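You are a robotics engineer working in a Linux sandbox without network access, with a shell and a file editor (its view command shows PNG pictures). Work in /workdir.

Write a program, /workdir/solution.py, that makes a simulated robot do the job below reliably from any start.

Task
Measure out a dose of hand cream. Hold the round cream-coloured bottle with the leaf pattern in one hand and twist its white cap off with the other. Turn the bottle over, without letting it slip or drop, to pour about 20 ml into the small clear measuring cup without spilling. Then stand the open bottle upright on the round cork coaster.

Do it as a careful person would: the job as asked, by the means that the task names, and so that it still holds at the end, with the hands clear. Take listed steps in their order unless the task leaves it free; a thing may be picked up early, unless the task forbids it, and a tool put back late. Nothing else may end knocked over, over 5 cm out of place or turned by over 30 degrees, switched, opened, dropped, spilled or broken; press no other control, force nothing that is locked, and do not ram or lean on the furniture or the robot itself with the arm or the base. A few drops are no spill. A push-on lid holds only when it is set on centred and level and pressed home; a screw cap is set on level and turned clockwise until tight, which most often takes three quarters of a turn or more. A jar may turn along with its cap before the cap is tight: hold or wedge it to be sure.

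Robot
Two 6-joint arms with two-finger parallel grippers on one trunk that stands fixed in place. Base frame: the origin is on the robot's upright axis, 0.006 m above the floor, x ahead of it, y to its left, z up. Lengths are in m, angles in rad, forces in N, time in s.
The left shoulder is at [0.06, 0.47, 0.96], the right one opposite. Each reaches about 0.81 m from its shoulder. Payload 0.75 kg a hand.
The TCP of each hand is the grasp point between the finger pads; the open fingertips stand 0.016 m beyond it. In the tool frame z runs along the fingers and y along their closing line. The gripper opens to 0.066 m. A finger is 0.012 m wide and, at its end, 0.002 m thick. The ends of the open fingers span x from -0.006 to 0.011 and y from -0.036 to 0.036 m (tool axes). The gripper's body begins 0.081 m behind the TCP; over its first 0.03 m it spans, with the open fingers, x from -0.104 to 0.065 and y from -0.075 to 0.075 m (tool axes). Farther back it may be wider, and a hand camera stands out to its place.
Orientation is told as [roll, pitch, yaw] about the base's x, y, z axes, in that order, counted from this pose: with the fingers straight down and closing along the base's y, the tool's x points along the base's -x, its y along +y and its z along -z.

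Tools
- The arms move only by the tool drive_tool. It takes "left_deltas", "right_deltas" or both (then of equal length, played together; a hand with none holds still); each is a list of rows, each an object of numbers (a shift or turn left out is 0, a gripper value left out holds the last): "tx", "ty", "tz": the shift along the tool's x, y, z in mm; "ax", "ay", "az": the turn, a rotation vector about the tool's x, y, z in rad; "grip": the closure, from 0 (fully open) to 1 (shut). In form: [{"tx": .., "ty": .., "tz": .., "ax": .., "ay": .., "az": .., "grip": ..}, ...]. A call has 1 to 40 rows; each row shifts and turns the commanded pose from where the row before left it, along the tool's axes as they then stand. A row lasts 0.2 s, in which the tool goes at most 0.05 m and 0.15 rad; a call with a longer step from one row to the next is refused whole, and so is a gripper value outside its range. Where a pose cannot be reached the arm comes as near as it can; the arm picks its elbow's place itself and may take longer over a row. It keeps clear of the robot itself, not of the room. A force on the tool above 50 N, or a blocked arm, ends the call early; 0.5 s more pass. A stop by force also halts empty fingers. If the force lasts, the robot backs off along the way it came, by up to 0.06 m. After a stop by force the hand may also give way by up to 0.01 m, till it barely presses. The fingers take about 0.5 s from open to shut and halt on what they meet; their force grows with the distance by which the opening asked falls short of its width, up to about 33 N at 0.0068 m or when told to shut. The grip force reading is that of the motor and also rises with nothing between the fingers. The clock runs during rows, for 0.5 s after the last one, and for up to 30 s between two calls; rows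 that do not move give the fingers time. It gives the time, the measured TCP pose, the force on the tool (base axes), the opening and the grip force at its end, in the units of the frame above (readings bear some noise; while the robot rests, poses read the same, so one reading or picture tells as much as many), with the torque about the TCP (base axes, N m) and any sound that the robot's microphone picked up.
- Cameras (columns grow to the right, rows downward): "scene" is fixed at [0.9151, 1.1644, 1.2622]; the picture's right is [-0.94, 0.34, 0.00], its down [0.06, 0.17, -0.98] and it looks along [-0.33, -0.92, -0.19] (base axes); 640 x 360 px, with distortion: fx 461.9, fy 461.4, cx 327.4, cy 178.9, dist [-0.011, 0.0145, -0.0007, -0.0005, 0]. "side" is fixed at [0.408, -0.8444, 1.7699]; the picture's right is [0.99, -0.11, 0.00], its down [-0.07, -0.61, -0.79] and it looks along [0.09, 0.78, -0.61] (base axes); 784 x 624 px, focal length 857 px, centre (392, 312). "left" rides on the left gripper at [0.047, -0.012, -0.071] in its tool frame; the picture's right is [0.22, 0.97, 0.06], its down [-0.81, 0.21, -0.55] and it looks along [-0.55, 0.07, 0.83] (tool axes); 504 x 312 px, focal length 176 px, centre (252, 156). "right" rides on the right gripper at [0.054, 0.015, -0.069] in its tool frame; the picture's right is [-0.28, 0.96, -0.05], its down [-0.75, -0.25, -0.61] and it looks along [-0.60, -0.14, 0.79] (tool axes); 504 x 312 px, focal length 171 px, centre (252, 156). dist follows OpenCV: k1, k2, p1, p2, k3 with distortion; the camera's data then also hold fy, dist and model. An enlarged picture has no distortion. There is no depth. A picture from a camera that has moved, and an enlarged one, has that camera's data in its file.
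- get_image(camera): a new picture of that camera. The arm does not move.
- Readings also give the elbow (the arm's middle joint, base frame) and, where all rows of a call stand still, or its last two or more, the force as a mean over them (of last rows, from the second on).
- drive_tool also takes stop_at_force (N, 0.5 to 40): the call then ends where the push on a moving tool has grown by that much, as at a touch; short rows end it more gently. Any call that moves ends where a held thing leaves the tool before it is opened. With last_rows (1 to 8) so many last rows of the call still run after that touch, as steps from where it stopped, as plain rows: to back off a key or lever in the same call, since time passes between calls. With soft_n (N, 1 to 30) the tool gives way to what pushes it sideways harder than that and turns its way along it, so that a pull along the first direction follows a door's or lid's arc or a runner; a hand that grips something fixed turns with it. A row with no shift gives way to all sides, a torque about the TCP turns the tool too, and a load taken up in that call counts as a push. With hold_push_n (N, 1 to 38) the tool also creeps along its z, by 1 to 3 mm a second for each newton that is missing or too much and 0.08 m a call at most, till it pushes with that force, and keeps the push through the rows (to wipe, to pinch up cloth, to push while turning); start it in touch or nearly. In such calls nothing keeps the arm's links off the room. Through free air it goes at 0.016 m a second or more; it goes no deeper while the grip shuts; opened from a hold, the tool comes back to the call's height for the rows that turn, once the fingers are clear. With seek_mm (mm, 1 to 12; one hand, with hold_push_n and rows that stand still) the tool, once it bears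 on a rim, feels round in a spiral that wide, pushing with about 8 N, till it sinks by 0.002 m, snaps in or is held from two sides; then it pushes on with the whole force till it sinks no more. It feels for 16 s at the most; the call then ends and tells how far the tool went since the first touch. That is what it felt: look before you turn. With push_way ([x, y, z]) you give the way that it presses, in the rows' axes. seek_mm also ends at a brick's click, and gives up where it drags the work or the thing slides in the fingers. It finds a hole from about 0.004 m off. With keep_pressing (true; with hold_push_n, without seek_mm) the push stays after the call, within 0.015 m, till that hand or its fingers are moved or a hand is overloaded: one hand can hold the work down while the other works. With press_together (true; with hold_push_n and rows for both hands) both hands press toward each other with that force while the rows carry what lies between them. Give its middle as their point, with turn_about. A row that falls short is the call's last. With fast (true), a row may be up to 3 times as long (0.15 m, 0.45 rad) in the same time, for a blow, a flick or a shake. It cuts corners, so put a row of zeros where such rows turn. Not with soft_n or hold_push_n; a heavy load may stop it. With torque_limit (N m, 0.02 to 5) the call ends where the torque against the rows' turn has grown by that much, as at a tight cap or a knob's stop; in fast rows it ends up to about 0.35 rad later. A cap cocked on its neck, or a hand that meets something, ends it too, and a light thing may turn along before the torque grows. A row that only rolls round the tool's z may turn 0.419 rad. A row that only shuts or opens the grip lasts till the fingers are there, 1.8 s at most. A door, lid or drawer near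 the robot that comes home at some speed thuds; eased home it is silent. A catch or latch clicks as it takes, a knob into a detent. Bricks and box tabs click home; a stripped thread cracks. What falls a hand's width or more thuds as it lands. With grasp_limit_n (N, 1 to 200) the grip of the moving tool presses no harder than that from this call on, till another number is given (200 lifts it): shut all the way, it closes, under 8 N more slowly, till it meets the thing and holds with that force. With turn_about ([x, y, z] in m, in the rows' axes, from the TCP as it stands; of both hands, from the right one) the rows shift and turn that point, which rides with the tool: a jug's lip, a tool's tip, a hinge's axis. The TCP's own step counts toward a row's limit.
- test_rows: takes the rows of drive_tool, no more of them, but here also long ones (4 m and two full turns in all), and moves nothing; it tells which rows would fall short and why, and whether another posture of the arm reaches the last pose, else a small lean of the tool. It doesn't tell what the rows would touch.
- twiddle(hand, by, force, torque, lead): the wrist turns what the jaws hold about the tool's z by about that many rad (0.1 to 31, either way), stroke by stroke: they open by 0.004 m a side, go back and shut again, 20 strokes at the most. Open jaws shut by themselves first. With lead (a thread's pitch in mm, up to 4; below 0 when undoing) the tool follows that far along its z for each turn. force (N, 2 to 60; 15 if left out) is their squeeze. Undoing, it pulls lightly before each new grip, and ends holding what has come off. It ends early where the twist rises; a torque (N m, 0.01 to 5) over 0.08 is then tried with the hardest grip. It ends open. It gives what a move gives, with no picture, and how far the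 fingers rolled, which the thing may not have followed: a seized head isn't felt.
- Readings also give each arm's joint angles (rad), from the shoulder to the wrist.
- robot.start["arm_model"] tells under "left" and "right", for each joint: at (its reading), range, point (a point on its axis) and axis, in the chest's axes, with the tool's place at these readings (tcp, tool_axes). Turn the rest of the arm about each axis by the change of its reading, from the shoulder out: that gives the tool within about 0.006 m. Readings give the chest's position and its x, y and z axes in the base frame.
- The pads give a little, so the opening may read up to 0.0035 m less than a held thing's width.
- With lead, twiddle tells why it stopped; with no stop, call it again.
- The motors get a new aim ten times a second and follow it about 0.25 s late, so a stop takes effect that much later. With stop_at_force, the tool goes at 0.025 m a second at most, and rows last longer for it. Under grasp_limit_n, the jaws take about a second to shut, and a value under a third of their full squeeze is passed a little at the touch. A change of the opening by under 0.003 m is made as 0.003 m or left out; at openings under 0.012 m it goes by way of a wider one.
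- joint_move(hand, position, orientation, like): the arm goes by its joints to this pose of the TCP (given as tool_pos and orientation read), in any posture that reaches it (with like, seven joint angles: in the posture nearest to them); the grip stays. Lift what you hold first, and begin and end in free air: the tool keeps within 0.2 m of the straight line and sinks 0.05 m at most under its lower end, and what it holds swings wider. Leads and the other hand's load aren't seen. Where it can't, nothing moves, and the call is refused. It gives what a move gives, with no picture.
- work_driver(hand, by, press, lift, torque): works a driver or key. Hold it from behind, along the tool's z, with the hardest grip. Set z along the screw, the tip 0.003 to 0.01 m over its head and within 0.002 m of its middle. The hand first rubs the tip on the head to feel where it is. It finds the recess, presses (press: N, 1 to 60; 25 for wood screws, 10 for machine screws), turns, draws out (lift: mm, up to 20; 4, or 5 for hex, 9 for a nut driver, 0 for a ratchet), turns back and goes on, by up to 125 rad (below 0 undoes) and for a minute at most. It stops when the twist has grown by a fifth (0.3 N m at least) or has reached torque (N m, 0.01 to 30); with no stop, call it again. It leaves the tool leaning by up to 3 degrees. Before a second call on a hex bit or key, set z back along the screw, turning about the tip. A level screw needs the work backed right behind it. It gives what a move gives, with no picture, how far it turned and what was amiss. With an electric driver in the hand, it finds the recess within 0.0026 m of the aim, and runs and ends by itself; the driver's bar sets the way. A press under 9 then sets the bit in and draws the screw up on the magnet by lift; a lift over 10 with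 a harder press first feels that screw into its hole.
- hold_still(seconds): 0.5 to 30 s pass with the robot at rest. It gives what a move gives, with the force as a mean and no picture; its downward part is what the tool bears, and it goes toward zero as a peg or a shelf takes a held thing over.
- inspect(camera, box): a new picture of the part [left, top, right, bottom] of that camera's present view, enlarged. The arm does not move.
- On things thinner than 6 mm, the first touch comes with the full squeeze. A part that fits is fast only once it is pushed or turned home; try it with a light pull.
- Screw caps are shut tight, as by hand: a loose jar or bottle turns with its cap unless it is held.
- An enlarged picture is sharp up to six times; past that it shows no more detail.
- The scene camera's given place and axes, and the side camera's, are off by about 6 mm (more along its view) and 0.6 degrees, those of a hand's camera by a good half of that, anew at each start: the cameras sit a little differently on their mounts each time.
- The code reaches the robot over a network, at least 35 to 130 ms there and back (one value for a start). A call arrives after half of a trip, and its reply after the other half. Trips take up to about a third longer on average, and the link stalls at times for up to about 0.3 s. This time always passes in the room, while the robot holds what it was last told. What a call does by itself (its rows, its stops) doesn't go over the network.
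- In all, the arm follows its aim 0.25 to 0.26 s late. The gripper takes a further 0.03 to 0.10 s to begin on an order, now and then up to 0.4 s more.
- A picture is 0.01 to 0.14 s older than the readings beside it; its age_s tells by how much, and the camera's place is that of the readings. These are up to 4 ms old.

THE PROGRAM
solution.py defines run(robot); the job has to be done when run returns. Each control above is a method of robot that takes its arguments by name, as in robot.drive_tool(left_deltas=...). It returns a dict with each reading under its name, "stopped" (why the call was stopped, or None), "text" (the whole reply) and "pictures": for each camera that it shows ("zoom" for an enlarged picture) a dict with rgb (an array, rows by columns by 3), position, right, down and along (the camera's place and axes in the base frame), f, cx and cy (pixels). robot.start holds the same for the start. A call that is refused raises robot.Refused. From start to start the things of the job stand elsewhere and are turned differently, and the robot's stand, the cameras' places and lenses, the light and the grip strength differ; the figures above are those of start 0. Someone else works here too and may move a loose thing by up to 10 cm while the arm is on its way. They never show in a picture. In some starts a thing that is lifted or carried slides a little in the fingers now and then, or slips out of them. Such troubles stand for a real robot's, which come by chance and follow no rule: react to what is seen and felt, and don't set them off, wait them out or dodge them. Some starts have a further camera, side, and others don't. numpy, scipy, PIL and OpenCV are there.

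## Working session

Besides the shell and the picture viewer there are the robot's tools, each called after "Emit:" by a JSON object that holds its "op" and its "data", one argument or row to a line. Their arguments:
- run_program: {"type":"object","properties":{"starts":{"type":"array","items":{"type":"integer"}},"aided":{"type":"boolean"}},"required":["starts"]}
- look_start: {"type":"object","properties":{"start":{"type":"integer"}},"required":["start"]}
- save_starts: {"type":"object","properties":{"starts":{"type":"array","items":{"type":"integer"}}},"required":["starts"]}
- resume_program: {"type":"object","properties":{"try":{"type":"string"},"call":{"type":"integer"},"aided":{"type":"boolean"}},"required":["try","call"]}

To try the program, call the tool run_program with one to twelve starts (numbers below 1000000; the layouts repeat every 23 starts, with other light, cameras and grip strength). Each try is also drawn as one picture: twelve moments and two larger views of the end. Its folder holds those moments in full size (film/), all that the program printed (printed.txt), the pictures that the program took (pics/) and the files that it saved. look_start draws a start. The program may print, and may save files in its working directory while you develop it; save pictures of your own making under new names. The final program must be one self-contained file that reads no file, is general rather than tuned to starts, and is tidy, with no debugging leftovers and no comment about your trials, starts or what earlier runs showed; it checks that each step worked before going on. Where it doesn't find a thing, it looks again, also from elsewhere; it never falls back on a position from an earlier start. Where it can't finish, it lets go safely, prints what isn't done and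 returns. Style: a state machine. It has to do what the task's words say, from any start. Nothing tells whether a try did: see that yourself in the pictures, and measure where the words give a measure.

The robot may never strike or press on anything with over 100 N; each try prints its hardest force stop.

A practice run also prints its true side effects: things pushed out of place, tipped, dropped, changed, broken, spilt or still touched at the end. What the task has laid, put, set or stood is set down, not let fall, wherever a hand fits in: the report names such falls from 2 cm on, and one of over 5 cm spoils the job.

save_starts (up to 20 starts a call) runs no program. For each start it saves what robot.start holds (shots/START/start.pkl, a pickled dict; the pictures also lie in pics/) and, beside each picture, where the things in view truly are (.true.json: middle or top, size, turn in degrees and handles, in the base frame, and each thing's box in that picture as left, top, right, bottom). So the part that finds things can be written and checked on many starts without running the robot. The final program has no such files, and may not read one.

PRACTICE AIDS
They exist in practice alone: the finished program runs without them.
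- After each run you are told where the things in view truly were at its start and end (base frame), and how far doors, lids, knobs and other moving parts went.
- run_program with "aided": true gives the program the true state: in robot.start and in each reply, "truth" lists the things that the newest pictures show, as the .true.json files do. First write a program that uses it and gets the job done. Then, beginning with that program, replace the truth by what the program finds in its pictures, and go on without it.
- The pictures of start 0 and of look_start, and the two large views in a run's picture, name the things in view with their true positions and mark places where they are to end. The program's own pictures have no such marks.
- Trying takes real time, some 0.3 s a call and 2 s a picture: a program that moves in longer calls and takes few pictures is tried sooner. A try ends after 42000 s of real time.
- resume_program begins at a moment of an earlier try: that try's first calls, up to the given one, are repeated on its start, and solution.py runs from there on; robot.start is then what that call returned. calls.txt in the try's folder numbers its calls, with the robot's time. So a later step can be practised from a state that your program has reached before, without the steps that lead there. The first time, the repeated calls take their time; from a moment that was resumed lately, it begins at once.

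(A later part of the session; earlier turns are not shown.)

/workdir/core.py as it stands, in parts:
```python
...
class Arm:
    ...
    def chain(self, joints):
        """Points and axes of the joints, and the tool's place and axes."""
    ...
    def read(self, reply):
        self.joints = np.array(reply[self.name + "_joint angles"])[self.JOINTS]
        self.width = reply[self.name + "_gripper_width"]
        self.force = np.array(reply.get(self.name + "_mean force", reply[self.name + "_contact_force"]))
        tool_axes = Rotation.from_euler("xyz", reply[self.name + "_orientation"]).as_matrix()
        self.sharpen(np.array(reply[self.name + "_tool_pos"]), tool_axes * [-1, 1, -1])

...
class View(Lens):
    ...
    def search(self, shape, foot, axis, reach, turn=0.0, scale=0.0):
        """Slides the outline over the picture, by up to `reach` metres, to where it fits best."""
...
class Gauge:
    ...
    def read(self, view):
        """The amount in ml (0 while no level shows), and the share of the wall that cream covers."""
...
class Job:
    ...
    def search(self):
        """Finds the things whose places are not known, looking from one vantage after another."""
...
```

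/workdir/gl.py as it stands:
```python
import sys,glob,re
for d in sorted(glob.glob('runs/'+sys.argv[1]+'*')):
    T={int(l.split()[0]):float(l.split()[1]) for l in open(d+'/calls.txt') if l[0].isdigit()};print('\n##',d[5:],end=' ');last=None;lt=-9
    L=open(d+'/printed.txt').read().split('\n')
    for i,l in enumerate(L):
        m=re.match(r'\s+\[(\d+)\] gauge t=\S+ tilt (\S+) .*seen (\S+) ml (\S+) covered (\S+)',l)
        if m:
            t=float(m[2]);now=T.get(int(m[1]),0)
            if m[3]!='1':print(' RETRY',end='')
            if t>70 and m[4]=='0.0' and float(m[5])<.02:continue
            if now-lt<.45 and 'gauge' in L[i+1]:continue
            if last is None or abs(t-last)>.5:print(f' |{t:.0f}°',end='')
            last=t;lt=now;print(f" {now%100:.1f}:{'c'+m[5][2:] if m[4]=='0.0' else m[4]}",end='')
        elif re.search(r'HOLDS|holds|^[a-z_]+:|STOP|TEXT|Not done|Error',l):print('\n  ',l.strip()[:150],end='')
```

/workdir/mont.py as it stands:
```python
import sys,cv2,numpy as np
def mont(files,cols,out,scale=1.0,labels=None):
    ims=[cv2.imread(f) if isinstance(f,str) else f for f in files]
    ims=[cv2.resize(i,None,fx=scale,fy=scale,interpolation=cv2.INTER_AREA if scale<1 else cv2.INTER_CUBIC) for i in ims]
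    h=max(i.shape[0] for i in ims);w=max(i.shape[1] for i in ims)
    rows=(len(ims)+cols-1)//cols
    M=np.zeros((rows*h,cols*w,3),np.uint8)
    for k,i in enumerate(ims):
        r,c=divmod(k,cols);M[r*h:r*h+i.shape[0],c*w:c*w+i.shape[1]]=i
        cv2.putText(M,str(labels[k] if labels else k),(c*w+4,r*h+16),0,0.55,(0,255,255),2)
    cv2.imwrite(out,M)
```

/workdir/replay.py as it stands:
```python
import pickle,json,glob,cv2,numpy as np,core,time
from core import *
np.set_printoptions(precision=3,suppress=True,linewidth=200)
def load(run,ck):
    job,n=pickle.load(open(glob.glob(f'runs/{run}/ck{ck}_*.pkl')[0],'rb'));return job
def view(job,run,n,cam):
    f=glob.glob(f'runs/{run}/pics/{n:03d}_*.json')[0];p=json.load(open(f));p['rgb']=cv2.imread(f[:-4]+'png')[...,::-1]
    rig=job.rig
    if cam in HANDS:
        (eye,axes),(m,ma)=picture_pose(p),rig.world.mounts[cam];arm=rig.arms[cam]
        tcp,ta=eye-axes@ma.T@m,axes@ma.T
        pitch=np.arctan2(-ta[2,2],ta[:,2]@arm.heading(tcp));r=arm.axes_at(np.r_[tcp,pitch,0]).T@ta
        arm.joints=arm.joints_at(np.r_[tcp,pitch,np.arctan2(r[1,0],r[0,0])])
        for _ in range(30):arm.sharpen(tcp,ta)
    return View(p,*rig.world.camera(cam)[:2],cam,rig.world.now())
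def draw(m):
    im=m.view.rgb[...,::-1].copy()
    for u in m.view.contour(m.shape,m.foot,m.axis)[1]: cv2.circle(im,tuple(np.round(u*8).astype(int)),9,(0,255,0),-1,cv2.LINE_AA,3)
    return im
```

Emit:
{"op": "run_program", "data": {
  "starts": [233,7,240,250,241,242],
  "aided": true
}}

```text
start 233: the program ran to its end; ended at 173 s after 112 calls; force stops 0; side effects: spilled 133 ml or g; cream pump is still touched; something was spilt; picture: runs/027_start233/film.png
truly, at the start (base frame, m): hand cream bottle middle [0.527, 0.127, 0.97], turned 58.0 degrees; measuring cup middle [0.628, -0.15, 0.913], turned -161.0 degrees; cork coaster middle [0.742, 0.139, 0.888], turned -1.0 degrees; lid middle [0.527, 0.127, 1.049], turned 58.0 degrees; radio volume knob middle [0.658, -0.605, 0.941], turned to 0.0 degrees (shut 0.0, open 270.0); table lamp middle [0.55, -0.789, 1.096], turned -96.0 degrees
truly, at the end (base frame, m): hand cream bottle middle [0.292, -0.165, 1.08], turned 59.0 degrees; measuring cup middle [0.628, -0.15, 0.913], turned -161.0 degrees; cork coaster middle [0.742, 0.139, 0.888], turned -1.0 degrees; lid middle [0.434, 0.165, 0.894], turned -120.0 degrees; third sideboard drawer middle [0.494, -0.334, 0.748], slid to 0.0 (shut 0.0, open 0.288)
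truly, parts that move: radio volume knob turns from 0 (shut) to 270 (open) degrees: 0 at the start, 0 to 0 on the way, 0 at the end; second sideboard drawer slides from 0 (shut) to 288 (open) mm: 0 at the start, 0 to 0 on the way, 0 at the end; third sideboard drawer slides from 0 (shut) to 288 (open) mm: 0 at the start, 0 to 0 on the way, 0 at the end; first sideboard drawer slides from 0 (shut) to 288 (open) mm: 0 at the start, 0 to 0 on the way, 0 at the end

start 7: the program ran to its end; ended at 171 s after 114 calls; force stops 0; side effects: spilled 122 ml or g; cream pump is still touched; something was spilt; picture: runs/027_start7/film.png
truly, at the start (base frame, m): hand cream bottle middle [0.434, -0.044, 0.96], turned 22.0 degrees; measuring cup middle [0.741, -0.199, 0.903], turned 148.0 degrees; cork coaster middle [0.545, 0.021, 0.878], turned 15.0 degrees; lid middle [0.434, -0.044, 1.039], turned 22.0 degrees
truly, at the end (base frame, m): hand cream bottle middle [0.298, -0.177, 1.075], turned 25.0 degrees; measuring cup middle [0.741, -0.199, 0.903], turned 148.0 degrees; cork coaster middle [0.545, 0.021, 0.878], turned 15.0 degrees; lid middle [0.434, 0.159, 0.884], turned -156.0 degrees
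truly, parts that move: second sideboard drawer slides from 0 (shut) to 288 (open) mm: 0 at the start, 0 to 0 on the way, 0 at the end; third sideboard drawer slides from 0 (shut) to 288 (open) mm: 0 at the start, 0 to 0 on the way, 0 at the end; lantern switch turns from -7 (shut) to 7 (open) degrees: -7 at the start, -7 to -7 on the way, -7 at the end; first sideboard drawer slides from 0 (shut) to 288 (open) mm: 0 at the start, 0 to 0 on the way, 0 at the end

start 240: the program ran to its end; ended at 191 s after 199 calls; force stops 0; side effects: none; picture: runs/027_start240/film.png
truly, at the start (base frame, m): hand cream bottle middle [0.613, -0.099, 0.955], turned 132.0 degrees; measuring cup middle [0.58, -0.368, 0.898], turned -69.0 degrees; cork coaster middle [0.521, 0.116, 0.873], turned 141.0 degrees; rechargeable lantern middle [0.523, 0.533, 0.986], turned -131.0 degrees; lantern switch middle [0.486, 0.565, 0.906], turned to -7.0 degrees (shut -7.0, open 7.0); lid middle [0.613, -0.099, 1.034], turned 132.0 degrees
truly, at the end (base frame, m): hand cream bottle middle [0.52, 0.119, 0.959], turned 150.0 degrees; measuring cup middle [0.58, -0.368, 0.898], turned -69.0 degrees; cork coaster middle [0.522, 0.117, 0.873], turned 141.0 degrees; rechargeable lantern middle [0.523, 0.533, 0.986], turned -131.0 degrees
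truly, parts that move: lantern switch turns from -7 (shut) to 7 (open) degrees: -7 at the start, -7 to -7 on the way, -7 at the end; second sideboard drawer slides from 0 (shut) to 288 (open) mm: 0 at the start, 0 to 0 on the way, 0 at the end; third sideboard drawer slides from 0 (shut) to 288 (open) mm: 0 at the start, 0 to 0 on the way, 0 at the end; radio volume knob turns from 0 (shut) to 270 (open) degrees: 0 at the start, 0 to 0 on the way, 0 at the end; radio tuning knob turns from 0 (shut) to 270 (open) degrees: 0 at the start, 0 to 0 on the way, 0 at the end; first sideboard drawer slides from 0 (shut) to 288 (open) mm: 0 at the start, 0 to 0 on the way, 0 at the end

start 250: the program ran to its end; ended at 209 s after 210 calls; force stops 0; side effects: none; picture: runs/027_start250/film.png
truly, at the start (base frame, m): hand cream bottle middle [0.672, -0.086, 0.971], turned -173.0 degrees; measuring cup middle [0.592, -0.113, 0.915], turned -158.0 degrees; cork coaster middle [0.518, 0.101, 0.889], turned 41.0 degrees; lid middle [0.672, -0.086, 1.05], turned -173.0 degrees
truly, at the end (base frame, m): hand cream bottle middle [0.516, 0.103, 0.976], turned -154.0 degrees; measuring cup middle [0.592, -0.113, 0.915], turned -158.0 degrees; cork coaster middle [0.519, 0.102, 0.889], turned 41.0 degrees; lid middle [0.439, 0.181, 0.895], turned 27.0 degrees
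truly, parts that move: second sideboard drawer slides from 0 (shut) to 288 (open) mm: 0 at the start, 0 to 0 on the way, 0 at the end; third sideboard drawer slides from 0 (shut) to 288 (open) mm: 0 at the start, 0 to 0 on the way, 0 at the end; first sideboard drawer slides from 0 (shut) to 288 (open) mm: 0 at the start, 0 to 0 on the way, 0 at the end; lantern switch turns from -7 (shut) to 7 (open) degrees: -7 at the start, -7 to -7 on the way, -7 at the end

start 241: the program ran to its end; ended at 211 s after 207 calls; force stops 0; side effects: none; picture: runs/027_start241/film.png
truly, at the start (base frame, m): hand cream bottle middle [0.636, -0.08, 0.972], turned -66.0 degrees; measuring cup middle [0.501, -0.127, 0.916], turned 151.0 degrees; cork coaster middle [0.701, 0.085, 0.891], turned -8.0 degrees; lid middle [0.636, -0.08, 1.052], turned -66.0 degrees
truly, at the end (base frame, m): hand cream bottle middle [0.7, 0.082, 0.977], turned -41.0 degrees; measuring cup middle [0.501, -0.127, 0.916], turned 151.0 degrees; cork coaster middle [0.702, 0.084, 0.891], turned -8.0 degrees; lid middle [0.419, -0.319, 0.896], turned 72.0 degrees
truly, parts that move: second sideboard drawer slides from 0 (shut) to 288 (open) mm: 0 at the start, 0 to 0 on the way, 0 at the end; third sideboard drawer slides from 0 (shut) to 288 (open) mm: 0 at the start, 0 to 0 on the way, 0 at the end; first sideboard drawer slides from 0 (shut) to 288 (open) mm: 0 at the start, 0 to 0 on the way, 0 at the end

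start 242: the program ran to its end; ended at 177 s after 194 calls; force stops 0; side effects: none; picture: runs/027_start242/film.png
truly, at the start (base frame, m): hand cream bottle middle [0.504, 0.0, 0.966], turned -103.0 degrees; measuring cup middle [0.627, -0.029, 0.91], turned 42.0 degrees; cork coaster middle [0.582, 0.266, 0.884], turned 153.0 degrees; lid middle [0.504, 0.0, 1.045], turned -103.0 degrees; table lamp switch middle [0.573, -0.635, 0.974], slid to -0.0 (shut 0.0, open 0.002); table lamp middle [0.631, -0.695, 1.092], turned -136.0 degrees
truly, at the end (base frame, m): hand cream bottle middle [0.583, 0.264, 0.971], turned -78.0 degrees; measuring cup middle [0.627, -0.029, 0.91], turned 42.0 degrees; cork coaster middle [0.582, 0.266, 0.884], turned 153.0 degrees; lid middle [0.439, -0.164, 0.89], turned 44.0 degrees
truly, parts that move: table lamp switch slides from 0 (shut) to 2 (open) mm: -0 at the start, -0 to -0 on the way, -0 at the end; second sideboard drawer slides from 0 (shut) to 288 (open) mm: 0 at the start, 0 to 0 on the way, 0 at the end; third sideboard drawer slides from 0 (shut) to 288 (open) mm: 0 at the start, 0 to 0 on the way, 0 at the end; lantern switch turns from -7 (shut) to 7 (open) degrees: -7 at the start, -7 to -7 on the way, -7 at the end; first sideboard drawer slides from 0 (shut) to 288 (open) mm: 0 at the start, 0 to 0 on the way, 0 at the end
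```

```bash
cd /workdir; python3 gl.py $(ls runs | tail -1 | cut -c1-3) | awk '!s[$0]++' | cut -c1-420
```

```text
## 027_start233 
## 027_start240 
   [93] TEXT heard: thud |55° 39.4:c00 |117° 61.7:c09 62.2:c09 62.7:7.6 63.2:11.0 63.7:13.5 64.2:15.7 |56° 68.0:20.7
   The cup holds 20.7 ml.
## 027_start241  |51° 59.6:c01 |101° 64.9:c02 |102° 66.3:c02 |103° 67.3:c02 |117° 82.2:c16 82.7:c23 83.3:9.8 83.8:12.4 83.9:13.4 |50° 87.8:20.2
   The cup holds 20.2 ml.
## 027_start242  |50° 25.8:c00 |117° 50.2:c06 50.7:6.1 51.2:9.2 51.7:11.0 52.2:13.9 52.6:15.6 |50° 56.2:20.6
   The cup holds 20.6 ml.
## 027_start250  |46° 65.0:c02 |114° 83.8:c08 84.3:c22 84.9:3.8 85.4:8.2 85.9:11.5 86.3:13.5 |47° 89.8:20.4
   The cup holds 20.4 ml.
## 027_start7 
```

```bash
cd /workdir && grep -B7 -A9 "thud" runs/027_start240/printed.txt | cut -c1-210; grep -n "spot scene cup" runs/026_start{240,252}/printed.txt | tail -3 | cut -c1-120; python3 - <<'E'
import cv2,glob
from mont import mont
F=[sorted(glob.glob('runs/026_start252/dbg/*scene_cup.jpg'))[i] for i in(0,-1)]+[sorted(glob.glob('runs/027_start240/film/*'))[i] for i in (-3,)]
print(F);mont([cv2.resize(i:=cv2.imread(f),None,fx=400/i.shape[0],fy=400/i.shape[0]) for f in F],3,'v/a.png')
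E
```

```text
   [86] settle left 0 moves miss [0.2 0.8 1.1]
       bottle centre=[0.468, 0.008, 0.996] yaw=155.0 tilt=28 foot_top_z=[0.904, 1.088] in tool [ 2.6 -1.  86.3]
       lid centre=[0.443, 0.036, 1.066] yaw=155.0 tilt=28 foot_top_z=[1.05, 1.082] in tool [ 2.2 -0.9  6.9]
   [87] grip left 1 -> 0.0281
       bottle centre=[0.468, 0.008, 0.995] yaw=155.0 tilt=28 foot_top_z=[0.903, 1.088] in tool [ 2.5 -1.3 86.7]
       lid centre=[0.443, 0.035, 1.066] yaw=155.0 tilt=28 foot_top_z=[1.05, 1.082] in tool [ 2.9 -0.1  6.8]
       lid centre=[0.43, 0.049, 1.078] yaw=122.0 tilt=25 foot_top_z=[1.064, 1.093] in tool [ 2.1 -1.   7.1]
[93] TEXT heard: thud
   [93] grip left 0.25 -> 0.049
   [95] grip left 0 -> 0.0659
   [97] spot left bottle share 0.49 seen 0.49 surprise 2.4 doubt 0.8 moved [ 3.8 -1.1 -2.8]
   [99] spot left bottle share 0.75 seen 0.75 surprise 2.3 doubt 0.7 moved [ 1.5 -2.1 -4.4]
   [101] spot left bottle share 0.41 seen 0.41 surprise 6.7 doubt 0.7 moved [-5.   5.1 -0.9]
   [102] grip left 0.25 -> 0.05
   [103] settle left 0 moves miss [-1.3  1.1 -1. ]
   [107] settle left 3 moves miss [-0.9  0.8  1.6]
   [108] settle left 0 moves miss [0.9 0.4 0.9]
runs/026_start240/printed.txt:124:   [152] spot scene cup share 1.00 seen 1.00 surprise 0.8 doubt 0.6 moved [ 0.5 -6.3 -
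runs/026_start240/printed.txt:163:   [196] spot scene cup share 1.00 seen 1.00 surprise 0.7 doubt 0.6 moved [ 0.6 -6.1 -
runs/026_start252/printed.txt:11:   [18] spot scene cup share 1.00 seen 1.00 surprise 1.0 doubt 1.6 moved [0.5 4.7 2.2]
['runs/026_start252/dbg/018_scene_cup.jpg', 'runs/026_start252/dbg/018_scene_cup.jpg', 'runs/027_start240/film/09_151s.png']
```

View /workdir/v/a.png

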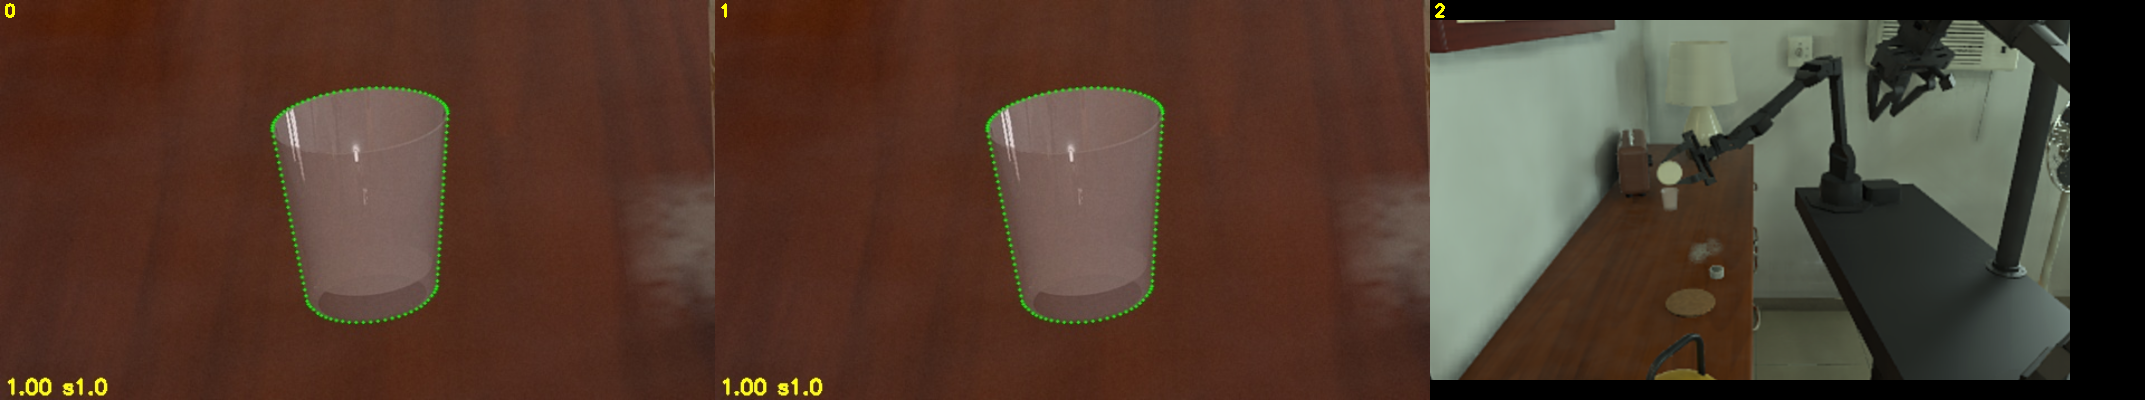

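```bash
cd /workdir; cat > t33.py <<'E'
from replay import *
import re,os
for d in sorted(glob.glob('runs/02[67]*')+glob.glob('runs/019*')):
    job=pickle.load(open(glob.glob(d+'/ck*_uncap.pkl')[0],'rb'))[0];P=open(d+'/printed.txt').read();P=P[P.index('=== uncap'):]
    m=re.search(r'\[(\d+)\] grip (\w+) 1 -> 0.02',P);n,h=int(m[1]),m[2];a=job.rig.arms[h];J=np.loadtxt(d+'/joints.txt');J=J[(J[:,0]>=n)&(J[:,0]<=n+5)]
    p0,R=a.chain(J[0,9:15])[2:];up=-R[:,2]
    print(d[5:],*[f"| aim {(a.chain(j[3:9])[2]-p0)@up*1e3:.0f} is {(a.chain(j[9:15])[2]-p0)@up*1e3:.0f} F {j[15:18]@up:.0f}" for j in J[[0,2,3,4,5]]])
E
python3 t33.py; sed -n '/^   \[108\]/,/=== pour/p' runs/027_start240/printed.txt | cut -c1-140
```

```text
019_start11 | aim 4 is 0 F 4 | aim 10 is 1 F 5 | aim 30 is 4 F -2 | aim 44 is 17 F -7 | aim 56 is 28 F -8
019_start12 | aim 7 is 0 F 6 | aim 13 is 0 F 3 | aim 33 is 5 F -7 | aim 48 is 15 F -9 | aim 59 is 27 F -8
019_start16 | aim 4 is 0 F 5 | aim 10 is 0 F 2 | aim 30 is 6 F -4 | aim 46 is 17 F -7 | aim 57 is 26 F -8
019_start19 | aim 4 is 0 F 5 | aim 10 is -0 F 2 | aim 33 is 6 F -5 | aim 49 is 16 F -9 | aim 59 is 27 F -8
019_start5 | aim 5 is 0 F 5 | aim 11 is -0 F 1 | aim 29 is 2 F -6 | aim 42 is 11 F -7 | aim 52 is 21 F -8
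019_start7 | aim 6 is 0 F 5 | aim 12 is 0 F 3 | aim 33 is 4 F -3 | aim 47 is 16 F -8 | aim 59 is 28 F -8
026_start233 | aim 5 is 0 F 4 | aim 10 is 2 F 2 | aim 11 is 7 F -8 | aim 36 is 19 F -8 | aim 51 is 30 F -9
026_start234 | aim 3 is 0 F 5 | aim 8 is -1 F 2 | aim 9 is 9 F -5 | aim 32 is 19 F -9 | aim 52 is 31 F -8
026_start240 | aim 3 is 0 F 5 | aim 8 is -1 F 5 | aim 9 is 3 F -3 | aim 31 is 14 F -7 | aim 45 is 27 F -8
026_start245 | aim 25 is 0 F -4 | aim 30 is 3 F -6 | aim 31 is 13 F -9 | aim 44 is 24 F -7 | aim 55 is 102 F -9
026_start247 | aim 3 is 0 F 6 | aim 8 is -1 F 0 | aim 10 is 7 F -5 | aim 32 is 18 F -8 | aim 50 is 30 F -7
026_start251 | aim 9 is 0 F 2 | aim 14 is 3 F 1 | aim 15 is 10 F -6 | aim 35 is 20 F -8 | aim 52 is 30 F -8
026_start252 | aim 3 is 0 F 5 | aim 8 is 1 F 4 | aim 9 is 7 F -6 | aim 35 is 21 F -8 | aim 51 is 35 F -8
026_start7 | aim 16 is 0 F 1 | aim 20 is 1 F 2 | aim 21 is 11 F -8 | aim 41 is 23 F -8 | aim 53 is 103 F -9
027_start233 | aim 5 is 0 F 4 | aim 10 is 1 F 1 | aim 11 is 4 F -8 | aim 35 is 16 F -8 | aim 48 is 30 F -9
027_start240 | aim 4 is 0 F 4 | aim 9 is -2 F 3 | aim 10 is 3 F -4 | aim 28 is 10 F -8 | aim 43 is 20 F -7
027_start241 | aim 4 is 0 F 5 | aim 9 is -1 F 3 | aim 10 is 4 F -4 | aim 31 is 15 F -8 | aim 46 is 26 F -7
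027_start242 | aim 25 is 0 F -4 | aim 30 is 4 F -5 | aim 31 is 16 F -7 | aim 47 is 27 F -9 | aim 59 is 114 F -9
027_start250 | aim 28 is 0 F -4 | aim 33 is 8 F -4 | aim 34 is 18 F -7 | aim 50 is 32 F -7 | aim 60 is 111 F -8
027_start7 | aim 24 is 0 F -3 | aim 29 is 3 F -5 | aim 30 is 16 F -9 | aim 46 is 28 F -8 | aim 58 is 106 F -9
   [108] settle left 0 moves miss [0.9 0.4 0.9]
       bottle centre=[0.464, 0.009, 0.993] yaw=157.0 tilt=29 foot_top_z=[0.9, 1.085] in tool [ 2.3 -1.7 86. ]
   [109] grip left 1 -> 0.023
       bottle centre=[0.465, 0.009, 0.993] yaw=157.0 tilt=29 foot_top_z=[0.9, 1.085] in tool [ 2.9 -1.2 85.6]
       bottle centre=[0.465, 0.009, 0.993] yaw=157.0 tilt=29 foot_top_z=[0.9, 1.085] in tool [ 2.9 -1.2 85.6]
   [110] grip left 0.25 -> 0.0493
       bottle centre=[0.465, 0.008, 0.993] yaw=156.0 tilt=28 foot_top_z=[0.901, 1.086] in tool [ 3.5 -1.5 86. ]
=== pour call 112 t=128.6 wall 291 bottle [0.464 0.009 0.994] true-est [ 1. -1. -1.] tilt 28/28 | cup [ 0.577 -0.365  0.9  ] true-est [ 3. -
```

```bash
cd /workdir && wc -l src/*.py && cat src/f_gauge.py src/i_cap.py
```

```text
  157 src/a_geometry.py
  115 src/b_arm.py
  205 src/c_view.py
  164 src/d_world.py
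  186 src/e_rig.py
   56 src/f_gauge.py
  119 src/g_scene.py
  163 src/h_hands.py
  112 src/i_cap.py
  166 src/j_pour.py
  243 src/k_job.py
 1686 total


# ---------------------------------------------------------------------------- the level in the cup

class Gauge:
    """Reads the cream's level where it meets the cup's far wall, seen through the opening.

    The clear wall has a pink tinge, which the cream lacks.
    """
    HEIGHTS = np.arange(0.0085, 0.0525, 0.00025)
    RADII = 0.01635 + 0.137 * (HEIGHTS - HEIGHTS[0])
    MILLILITRES = np.r_[0, np.cumsum(np.pi * RADII[1:] * RADII[:-1] * np.diff(HEIGHTS))] * 1e6
    RIM_RADIUS = 0.0218

    def __init__(self, lens, cup, bottle):
        away = unit((cup - lens.eye) * [1, 1, 0])
        turns = np.linspace(-1.25, 1.25, 41)
        spokes = np.outer(np.cos(turns), away) + np.outer(np.sin(turns), skew(UP) @ away)
        wall = cup + self.HEIGHTS[:, None, None] * UP + self.RADII[:, None, None] * spokes
        rays = lens.eye - wall
        at_rim = wall + rays * ((cup[2] + CUP.height - wall[..., 2]) / rays[..., 2])[..., None]
        on_the_way = wall[::4, :, None] + rays[::4, :, None] * np.linspace(0.1, 0.8, 30)[:, None]
        hidden = OPENED.contains(on_the_way, *bottle, margin=0.005).any(-1).repeat(4, 0)
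        self.pixels = lens.project(wall)
        self.open = (norm((at_rim - cup)[..., :2]) < self.RIM_RADIUS) & lens.inside(self.pixels) & ~hidden

    def read(self, view):
        """The amount in ml (0 while no level shows), and the share of the wall that cream covers."""
        if self.open.sum() < 400:
            raise Trouble("the inside of the cup is hidden")
        tints = view.sample(cv2.GaussianBlur(view.tints, (0, 0), 1.4), self.pixels)
        red, yellow, light = np.moveaxis(tints, -1, 0)
        finger = self.open & (light < np.percentile(light[self.open], 70) - 0.8)
        shown = self.open & ~ndimage.maximum_filter(finger, (13, 3))
        pink, magenta = 0.7 * red - 0.3 * yellow, 0.45 * red - 0.55 * yellow
        cream = ((pink < np.percentile(pink[shown], 75) - 0.045)
                 & (magenta < np.percentile(magenta[shown], 75) - 0.024))
        lower = shown & (self.HEIGHTS[:, None] < 0.04)
        return self.amount(pink, shown), np.sum(cream & lower) / max(lower.sum(), 1)

    def amount(self, pink, shown):
        """Finds the line across the wall above which it turns sharply pinker."""
        telling = shown[10:] & shown[:-10]
        step = (pink[10:] - pink[:-10]) * telling
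        step = ndimage.uniform_filter1d(step, 5, axis=0)
        near = np.clip(ndimage.maximum_filter1d(step, 7, axis=0), 0, 0.06)
        columns = np.arange(step.shape[1])
        slants = np.outer(np.linspace(-0.7, 0.7, 11), columns - columns.mean()).round().astype(int)
        lines = np.clip(np.arange(len(step))[:, None, None] + slants, 4, len(step) - 5)
        lines = lines.reshape(-1, len(columns))
        line = lines[np.argmax(np.sum(near[lines, columns] ** 2, axis=1))]
        wet = near[line, columns] > 0.028
        if wet.sum() < max(9, 0.55 * telling[line, columns].sum()):
            return 0.0
        peaks = line - 4 + step[line + np.arange(-4, 5)[:, None], columns].argmax(0)
        return self.MILLILITRES[5 + peaks[wet]].mean()


# ---------------------------------------------------------------------------- the cap

class Uncapper:
    """Twists the cap off with one hand while the other holds the bottle, and puts it down."""
    CAP_MIDDLE = 0.162
    LEAN, STROKE = 28 * DEG, 165 * DEG
    AJAR = 0.25
    # Where the hands may meet: ahead, towards the turning hand's side, and over the sideboard.
    MEETINGS = ((0.44, 0.04, 0.19), (0.42, 0.06, 0.19), (0.4, 0.02, 0.19), (0.415, 0.065, 0.235),
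                (0.37, 0.02, 0.235))

    def __init__(self, holder, turner, board):
        self.holder, self.turner, self.board = holder, turner, board
        self.rig, self.world, self.things = holder.rig, holder.world, holder.things

    def present(self):
        """Holds the bottle between the arms, leaning towards the turning hand."""
        holder, turner = self.holder, self.turner
        foot, axis = hold = holder.hold()
        for x, y, height in self.MEETINGS:
            target = np.array([x, SIDE[turner.name] * y, self.world.table + height])
            leaning = UP * np.cos(self.LEAN) - turner.arm.heading(target) * np.sin(self.LEAN)
            goal = foot + axis * self.CAP_MIDDLE, target, axis, leaning
            stance = self.rig.stance_for(holder.name, goal, FLAT, 0)
            twist = turner.swept(*(np.r_[target, np.pi / 2 - self.LEAN, roll] for roll in (-np.pi, np.pi)))
            if self.things.gap(holder.balls(stance, hold)) > 0.02 and self.board.clears(twist):
                break
        holder.travel(stance)
        self.rig.settle(holder.name, goal, 0.01, tries=2)
        holder.check_hold()

    def goal(self, back):
        foot, axis, _ = self.world.pose(self.things.places["bottle"])
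        return np.array([0, 0, back]), foot + axis * self.CAP_MIDDLE, UP, -axis

    def stance(self, back, roll):
        return self.rig.stance_for(self.turner.name, self.goal(back), np.pi / 2 - self.LEAN, roll)

    def lift(self):
        """How far the turning hand is above the cap's seat."""
        point, seat, _, down = self.goal(0)
        return (seat - self.rig.point(self.turner.name, point)) @ down

    def seize(self):
        """Shuts the fingers on the cap. Returns their opening."""
        rig, name = self.rig, self.turner.name
        rig.grip(name, 0)
        seen = 0
        for back, roll in ((0.085, 0), (0.075, self.STROKE / 2), (0.06, self.STROKE)):
            rig.go(name, self.stance(back, roll))
            seen += self.things.observe(name, "bottle")
        if not seen:
            raise Trouble("the bottle does not sit in the hand as it did")
        rig.grip(name, self.AJAR)
        for back in (0.035, 0.02, 0.008):
            rig.go(name, self.stance(back, self.STROKE), speed=0.04)
            rig.settle(name, self.goal(back), 0.003)
        return rig.grip(name, 1)

    def twist_off(self):
        """Returns whether the cap is in the fingers, rather than gone from the neck already."""
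        rig, name, arm = self.rig, self.turner.name, self.turner.arm
        for _ in range(4):
            width = self.seize()
            if 0.0245 < width < 0.035:
                seated = self.lift()
                rig.move(name, self.turner.backed(arm.aim, 0.006) - [0, 0, 0, 0, 2 * self.STROKE])
                for _ in range(3):
                    rig.move(name, arm.aim_for(self.turner.backed(arm.stance(), 0.015)), speed=0.04)
                    if self.lift() - seated > 0.022 and arm.width > 0.02:
                        return True
            rig.grip(name, self.AJAR)
            rig.go(name, self.stance(0.085, arm.stance()[4]), speed=0.05)
            if 0.018 < width <= 0.0245:
                return False
        raise Trouble("the cap does not come off")

    def parking(self):
        """A bare spot for the cap, and the steepest pitch at which the turning hand reaches it."""
        turner, holder, things, board = self.turner, self.holder, self.things, self.board
        in_the_way = holder.balls(holder.arm.stance(), holder.hold() if holder.arm.loaded else None)
        near = np.array([0.45, 0.16 * SIDE[turner.name], 0])
        spots = [spot for margin, from_cup in ((0.04, 0.21), (0.03, 0.14))
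                 for spot in board.spots(margin, near)
                 if things.distance(spot, ["cup"]) > from_cup and things.distance(spot, ["coaster"]) > 0.11]
        for spot in spots:
            stances = [np.r_[spot + 0.02 * UP, pitch * DEG, 0] for pitch in range(85, 55, -5)]
            stance = next((s for s in stances if turner.reaches(s + [0, 0, 0.04, 0, 0])), None)
            if stance is None:
                continue
            swept = turner.swept(turner.arm.stance(), stance)
            apart = norm(swept[:, None, :3] - in_the_way[:, :3]) - swept[:, 3:] - in_the_way[:, 3]
            if apart.min() > 0.04 and board.clears(swept) and things.gap(swept, ("bottle", "cup")) > 0.03:
                return spot, stance[3]
        raise Trouble("there is no bare spot for the cap")

    def put_down(self):
        rig, turner = self.rig, self.turner
        spot, pitch = self.parking()

        def goal(height):
            return np.array([0, 0, 0.017]), spot + UP * (height + 0.015 * np.cos(pitch)), None, None

        turner.travel(rig.stance_for(turner.name, goal(0.05), pitch, 0))
        rig.settle(turner.name, goal(0.014), 0.006, tries=2)
        rig.settle(turner.name, goal(0), 0.004, tries=2)
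        rig.grip(turner.name, self.AJAR)
        rig.go(turner.name, turner.backed(turner.arm.stance(), 0.05), speed=0.06)
        self.things.places["cap"] = self.world.standing(spot, 0.01)
        rig.grip(turner.name, 0)
```

```bash
cd /workdir && cat src/j_pour.py && cat dev_cal.py
```

```text
# ---------------------------------------------------------------------------- pouring

DOSE_ML = 20.0


class Pourer:
    """Rolls the bottle over about its mouth, watching the level with the same hand's camera."""
    SAFE_TILT, FIRST_TILT, LAST_TILT = 58 * DEG, 100 * DEG, 145 * DEG
    AFTERFLOW_S = 0.95  # cream keeps arriving for this long after the picture that ends a pour

    def __init__(self, hand):
        self.hand, self.name = hand, hand.name
        self.rig, self.world, self.things = hand.rig, hand.world, hand.things
        self.pitch = None
        self.tilt = self.FIRST_TILT  # kept just short of where cream runs freely
        self.pours = 0

    def plan(self):
        """Chooses the pitch of the fingers. Returns whether the cup is in reach."""
        for self.pitch in np.array([19, 15, 10]) * DEG:
            stances = self.peeking(), self.stance(self.SAFE_TILT), self.stance(120 * DEG)
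            if all(map(self.hand.reaches, stances)):
                return True
        return False

    def hold(self):
        ready = self.hand.arm.loaded and self.hand.pitch == FLAT
        return self.hand.hold() if ready else planned_hold(FLAT)

    def goal(self, tilt):
        """The mouth over the cup, high enough for the bottle's foot and for a view of the level."""
        foot, axis = self.hold()
        height = max(0.108, OPENED.height * np.cos(tilt) + 0.06)
        return foot + axis * OPENED.height, self.things.foot("cup") + UP * height, None, None

    def stance(self, tilt):
        goal, axis = self.goal(tilt), self.hold()[1]

        def axes(pitch, roll):
            return self.rig.tool_at(self.name, np.r_[goal[1], pitch, roll])[1]

        pitch = 2 * self.pitch + np.arcsin(axes(self.pitch, 0)[2, 2])
        rolls = -SIDE[self.name] * np.arange(30, 171, 20) * DEG
        roll = np.interp(tilt, [angle(axes(pitch, roll) @ axis, UP) for roll in rolls], rolls)
        return self.rig.stance_for(self.name, goal, pitch, roll)

    def peeking(self):
        """The stance at which the camera looks down into the cup, past the half-tilted bottle."""
        eye, axes = self.world.mounts[self.name]
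        sight = eye + 0.19 * axes @ unit(np.array([0.9 * SIDE[self.name], -0.3, 1]))
        goal = sight, self.things.foot("cup") + UP * CUP.height / 2, None, None
        return self.rig.stance_for(self.name, goal, self.pitch + 10 * DEG, -SIDE[self.name] * 50 * DEG)

    def gauge(self):
        """The amount in the cup, and the share of its wall that cream covers."""
        cup, bottle = self.things.foot("cup"), self.world.pose(self.things.places["bottle"])[:2]
        shape = PartlyHidden(CUP, bottle, lowest=0.03)
        points = CUP.outline(self.rig.lens(self.name).eye, cup + 0.005 * UP, UP)[0]
        points = np.vstack([points[points[:, 2] > cup[2] + 0.03], cup + 0.1 * UP])
        for _ in range(3):
            view = self.rig.zoom(self.name, points, 0.005)
            match = view and view.fit(shape, *view.search(shape, cup, UP, 0.008), 0.01)
            if match and match.holds(0.2, share=0.45):
                return Gauge(view, match.foot, bottle).read(view)
        raise Moved("cup")

    def measure(self):
        """The amount in the cup, from a clear view with the cream at rest."""
        self.hand.travel(self.peeking())
        if not self.things.confirm("cup", self.name):
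            raise Moved("cup")
        return self.gauge()[0]

    def line_up(self):
        """Brings the mouth of the half-tilted bottle over the cup."""
        self.hand.travel(self.stance(self.SAFE_TILT))
        if not self.hand.check_hold(looks=3):
            raise Trouble("the bottle is not seen in the hand")
        self.rig.settle(self.name, self.goal(self.SAFE_TILT), 0.006, tries=2)

    def cut_off(self, dip=()):
        """Rolls the bottle back briskly, after a row at each tilt of a dip, and lets its lip drain."""
        now = angle(self.world.pose(self.things.places["bottle"])[1], UP)
        lag, last = self.hand.arm.aim - self.stance(now), np.r_[now, dip][-1]
        back = np.linspace(last, self.SAFE_TILT, int(abs(last - self.SAFE_TILT) / 0.33) + 2)[1:]
        way = [self.stance(tilt) + lag for tilt in dip]
        way += [self.stance(tilt) + lag + [0, 0, 0.022, 0, 0] for tilt in back]
        self.rig.drive(self.name, way + way[-1:] * 3, fast=True)

    def tilt_on(self, degrees):
        self.tilt += degrees * DEG
        if self.tilt > self.LAST_TILT:
            raise Trouble("too little cream comes out")
        return self.stance(self.tilt)

    def dose(self):
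        """Pours, measures and tops up till the cup holds the dose. Returns the amount."""
        amount = self.measure()
        while amount < DOSE_ML - 2:
            if amount < 0.4 * DOSE_ML and self.pours < 3:
                amount = self.pour()
            elif amount:
                amount = self.top_up(amount)
            else:
                raise Trouble("no cream shows in the cup")
        return amount

    def pour(self):
        """Pours the dose in one stream. Returns the amount in the cup."""
        self.line_up()
        try:
            self.let_flow(self.start_flow())
        finally:
            self.cut_off()
            self.tilt = max(self.tilt - 2 * DEG, self.FIRST_TILT)
        self.pours += 1
        return self.measure()

    def start_flow(self):
        """Tilts on slowly till cream runs. Returns the time that a picture takes.

        Pictures carry no clock, but each step is 0.7 s of motion and two such trips to the robot.
        """
        times, covers, running = [], [], False
        while not running:
            self.rig.go(self.name, self.tilt_on(0.9), spin=0.7)
            amount, covered = self.gauge()
            times.append(self.rig.time)
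            covers.append(covered)
            running = amount > 0 or covered > np.median(covers) + 0.025
        trips = np.r_[0.13, (np.diff(times) - 0.7) / 2]
        return max(trips[trips < np.median(trips) + 0.06].mean(), 0.05)

    def let_flow(self, trip):
        """Returns when what is still to come will make up the dose, or if no level shows."""
        clock = tilted = seen = self.rig.time
        readings = []
        while clock < seen + (1 if readings else 4):
            amount, clock = self.gauge()[0], clock + trip
            if not amount:
                continue
            readings, seen = [r for r in readings if r[0] > clock - 1.3] + [(clock, amount)], clock
            times, amounts = np.transpose(readings)
            rate = stats.theilslopes(amounts, times)[0] if len(readings) > 3 else 5
            if amount + self.AFTERFLOW_S * np.clip(rate, 5, 11) >= DOSE_ML:
                return
            if rate < 1 and clock > tilted + 2:
                self.rig.go(self.name, self.tilt_on(1.5))
                clock = tilted = seen = self.rig.time

    def top_up(self, amount):
        """Dips the mouth for a moment, and suits the next dip to what came. Returns the new amount."""
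        self.line_up()
        try:
            self.rig.go(self.name, self.stance(self.FIRST_TILT - 4 * DEG), spin=0.7)
            self.gauge()
        except Trouble:
            self.cut_off()
            raise
        self.cut_off([*np.linspace(self.FIRST_TILT, self.tilt, 3)] + [self.tilt] * 4)
        added = self.measure() - amount
        wanted = min(DOSE_ML - amount - added, 4)
        self.tilt_on(np.clip(0.4 * (wanted - added), -2, 1.2))
        return amount + added
import sys; sys.path.insert(0,'/workdir')
import core,dbg,os
from core import *
dbg.install_job(vars(core))
START=int(os.getcwd().split('start')[-1])
CAL={233:20,7:34};DOSE=False
def dump(job):
    rig,h=job.rig,job.holder
    if DOSE:core.DOSE_ML=CAL[START];pour(job)
    else:job.hands[OTHER[h.name]].watch(CENTRE)
    h.stand_by();s=np.r_[.29,.17*SIDE[h.name],rig.world.table+.2,FLAT,0];h.travel(s);s[4]=-SIDE[h.name]*165*DEG;rig.go(h.name,s)
    for k in range(3):rig.call('hold_still',seconds=12);rig.view('scene')
    s[4]=0;rig.go(h.name,s)
if START in CAL:pour=Job.pour;Job.pour=dump
def run(robot):
    job=Job(robot)
    try: job.run()
    finally: dbg.finish(job);print(' '*3000)
```

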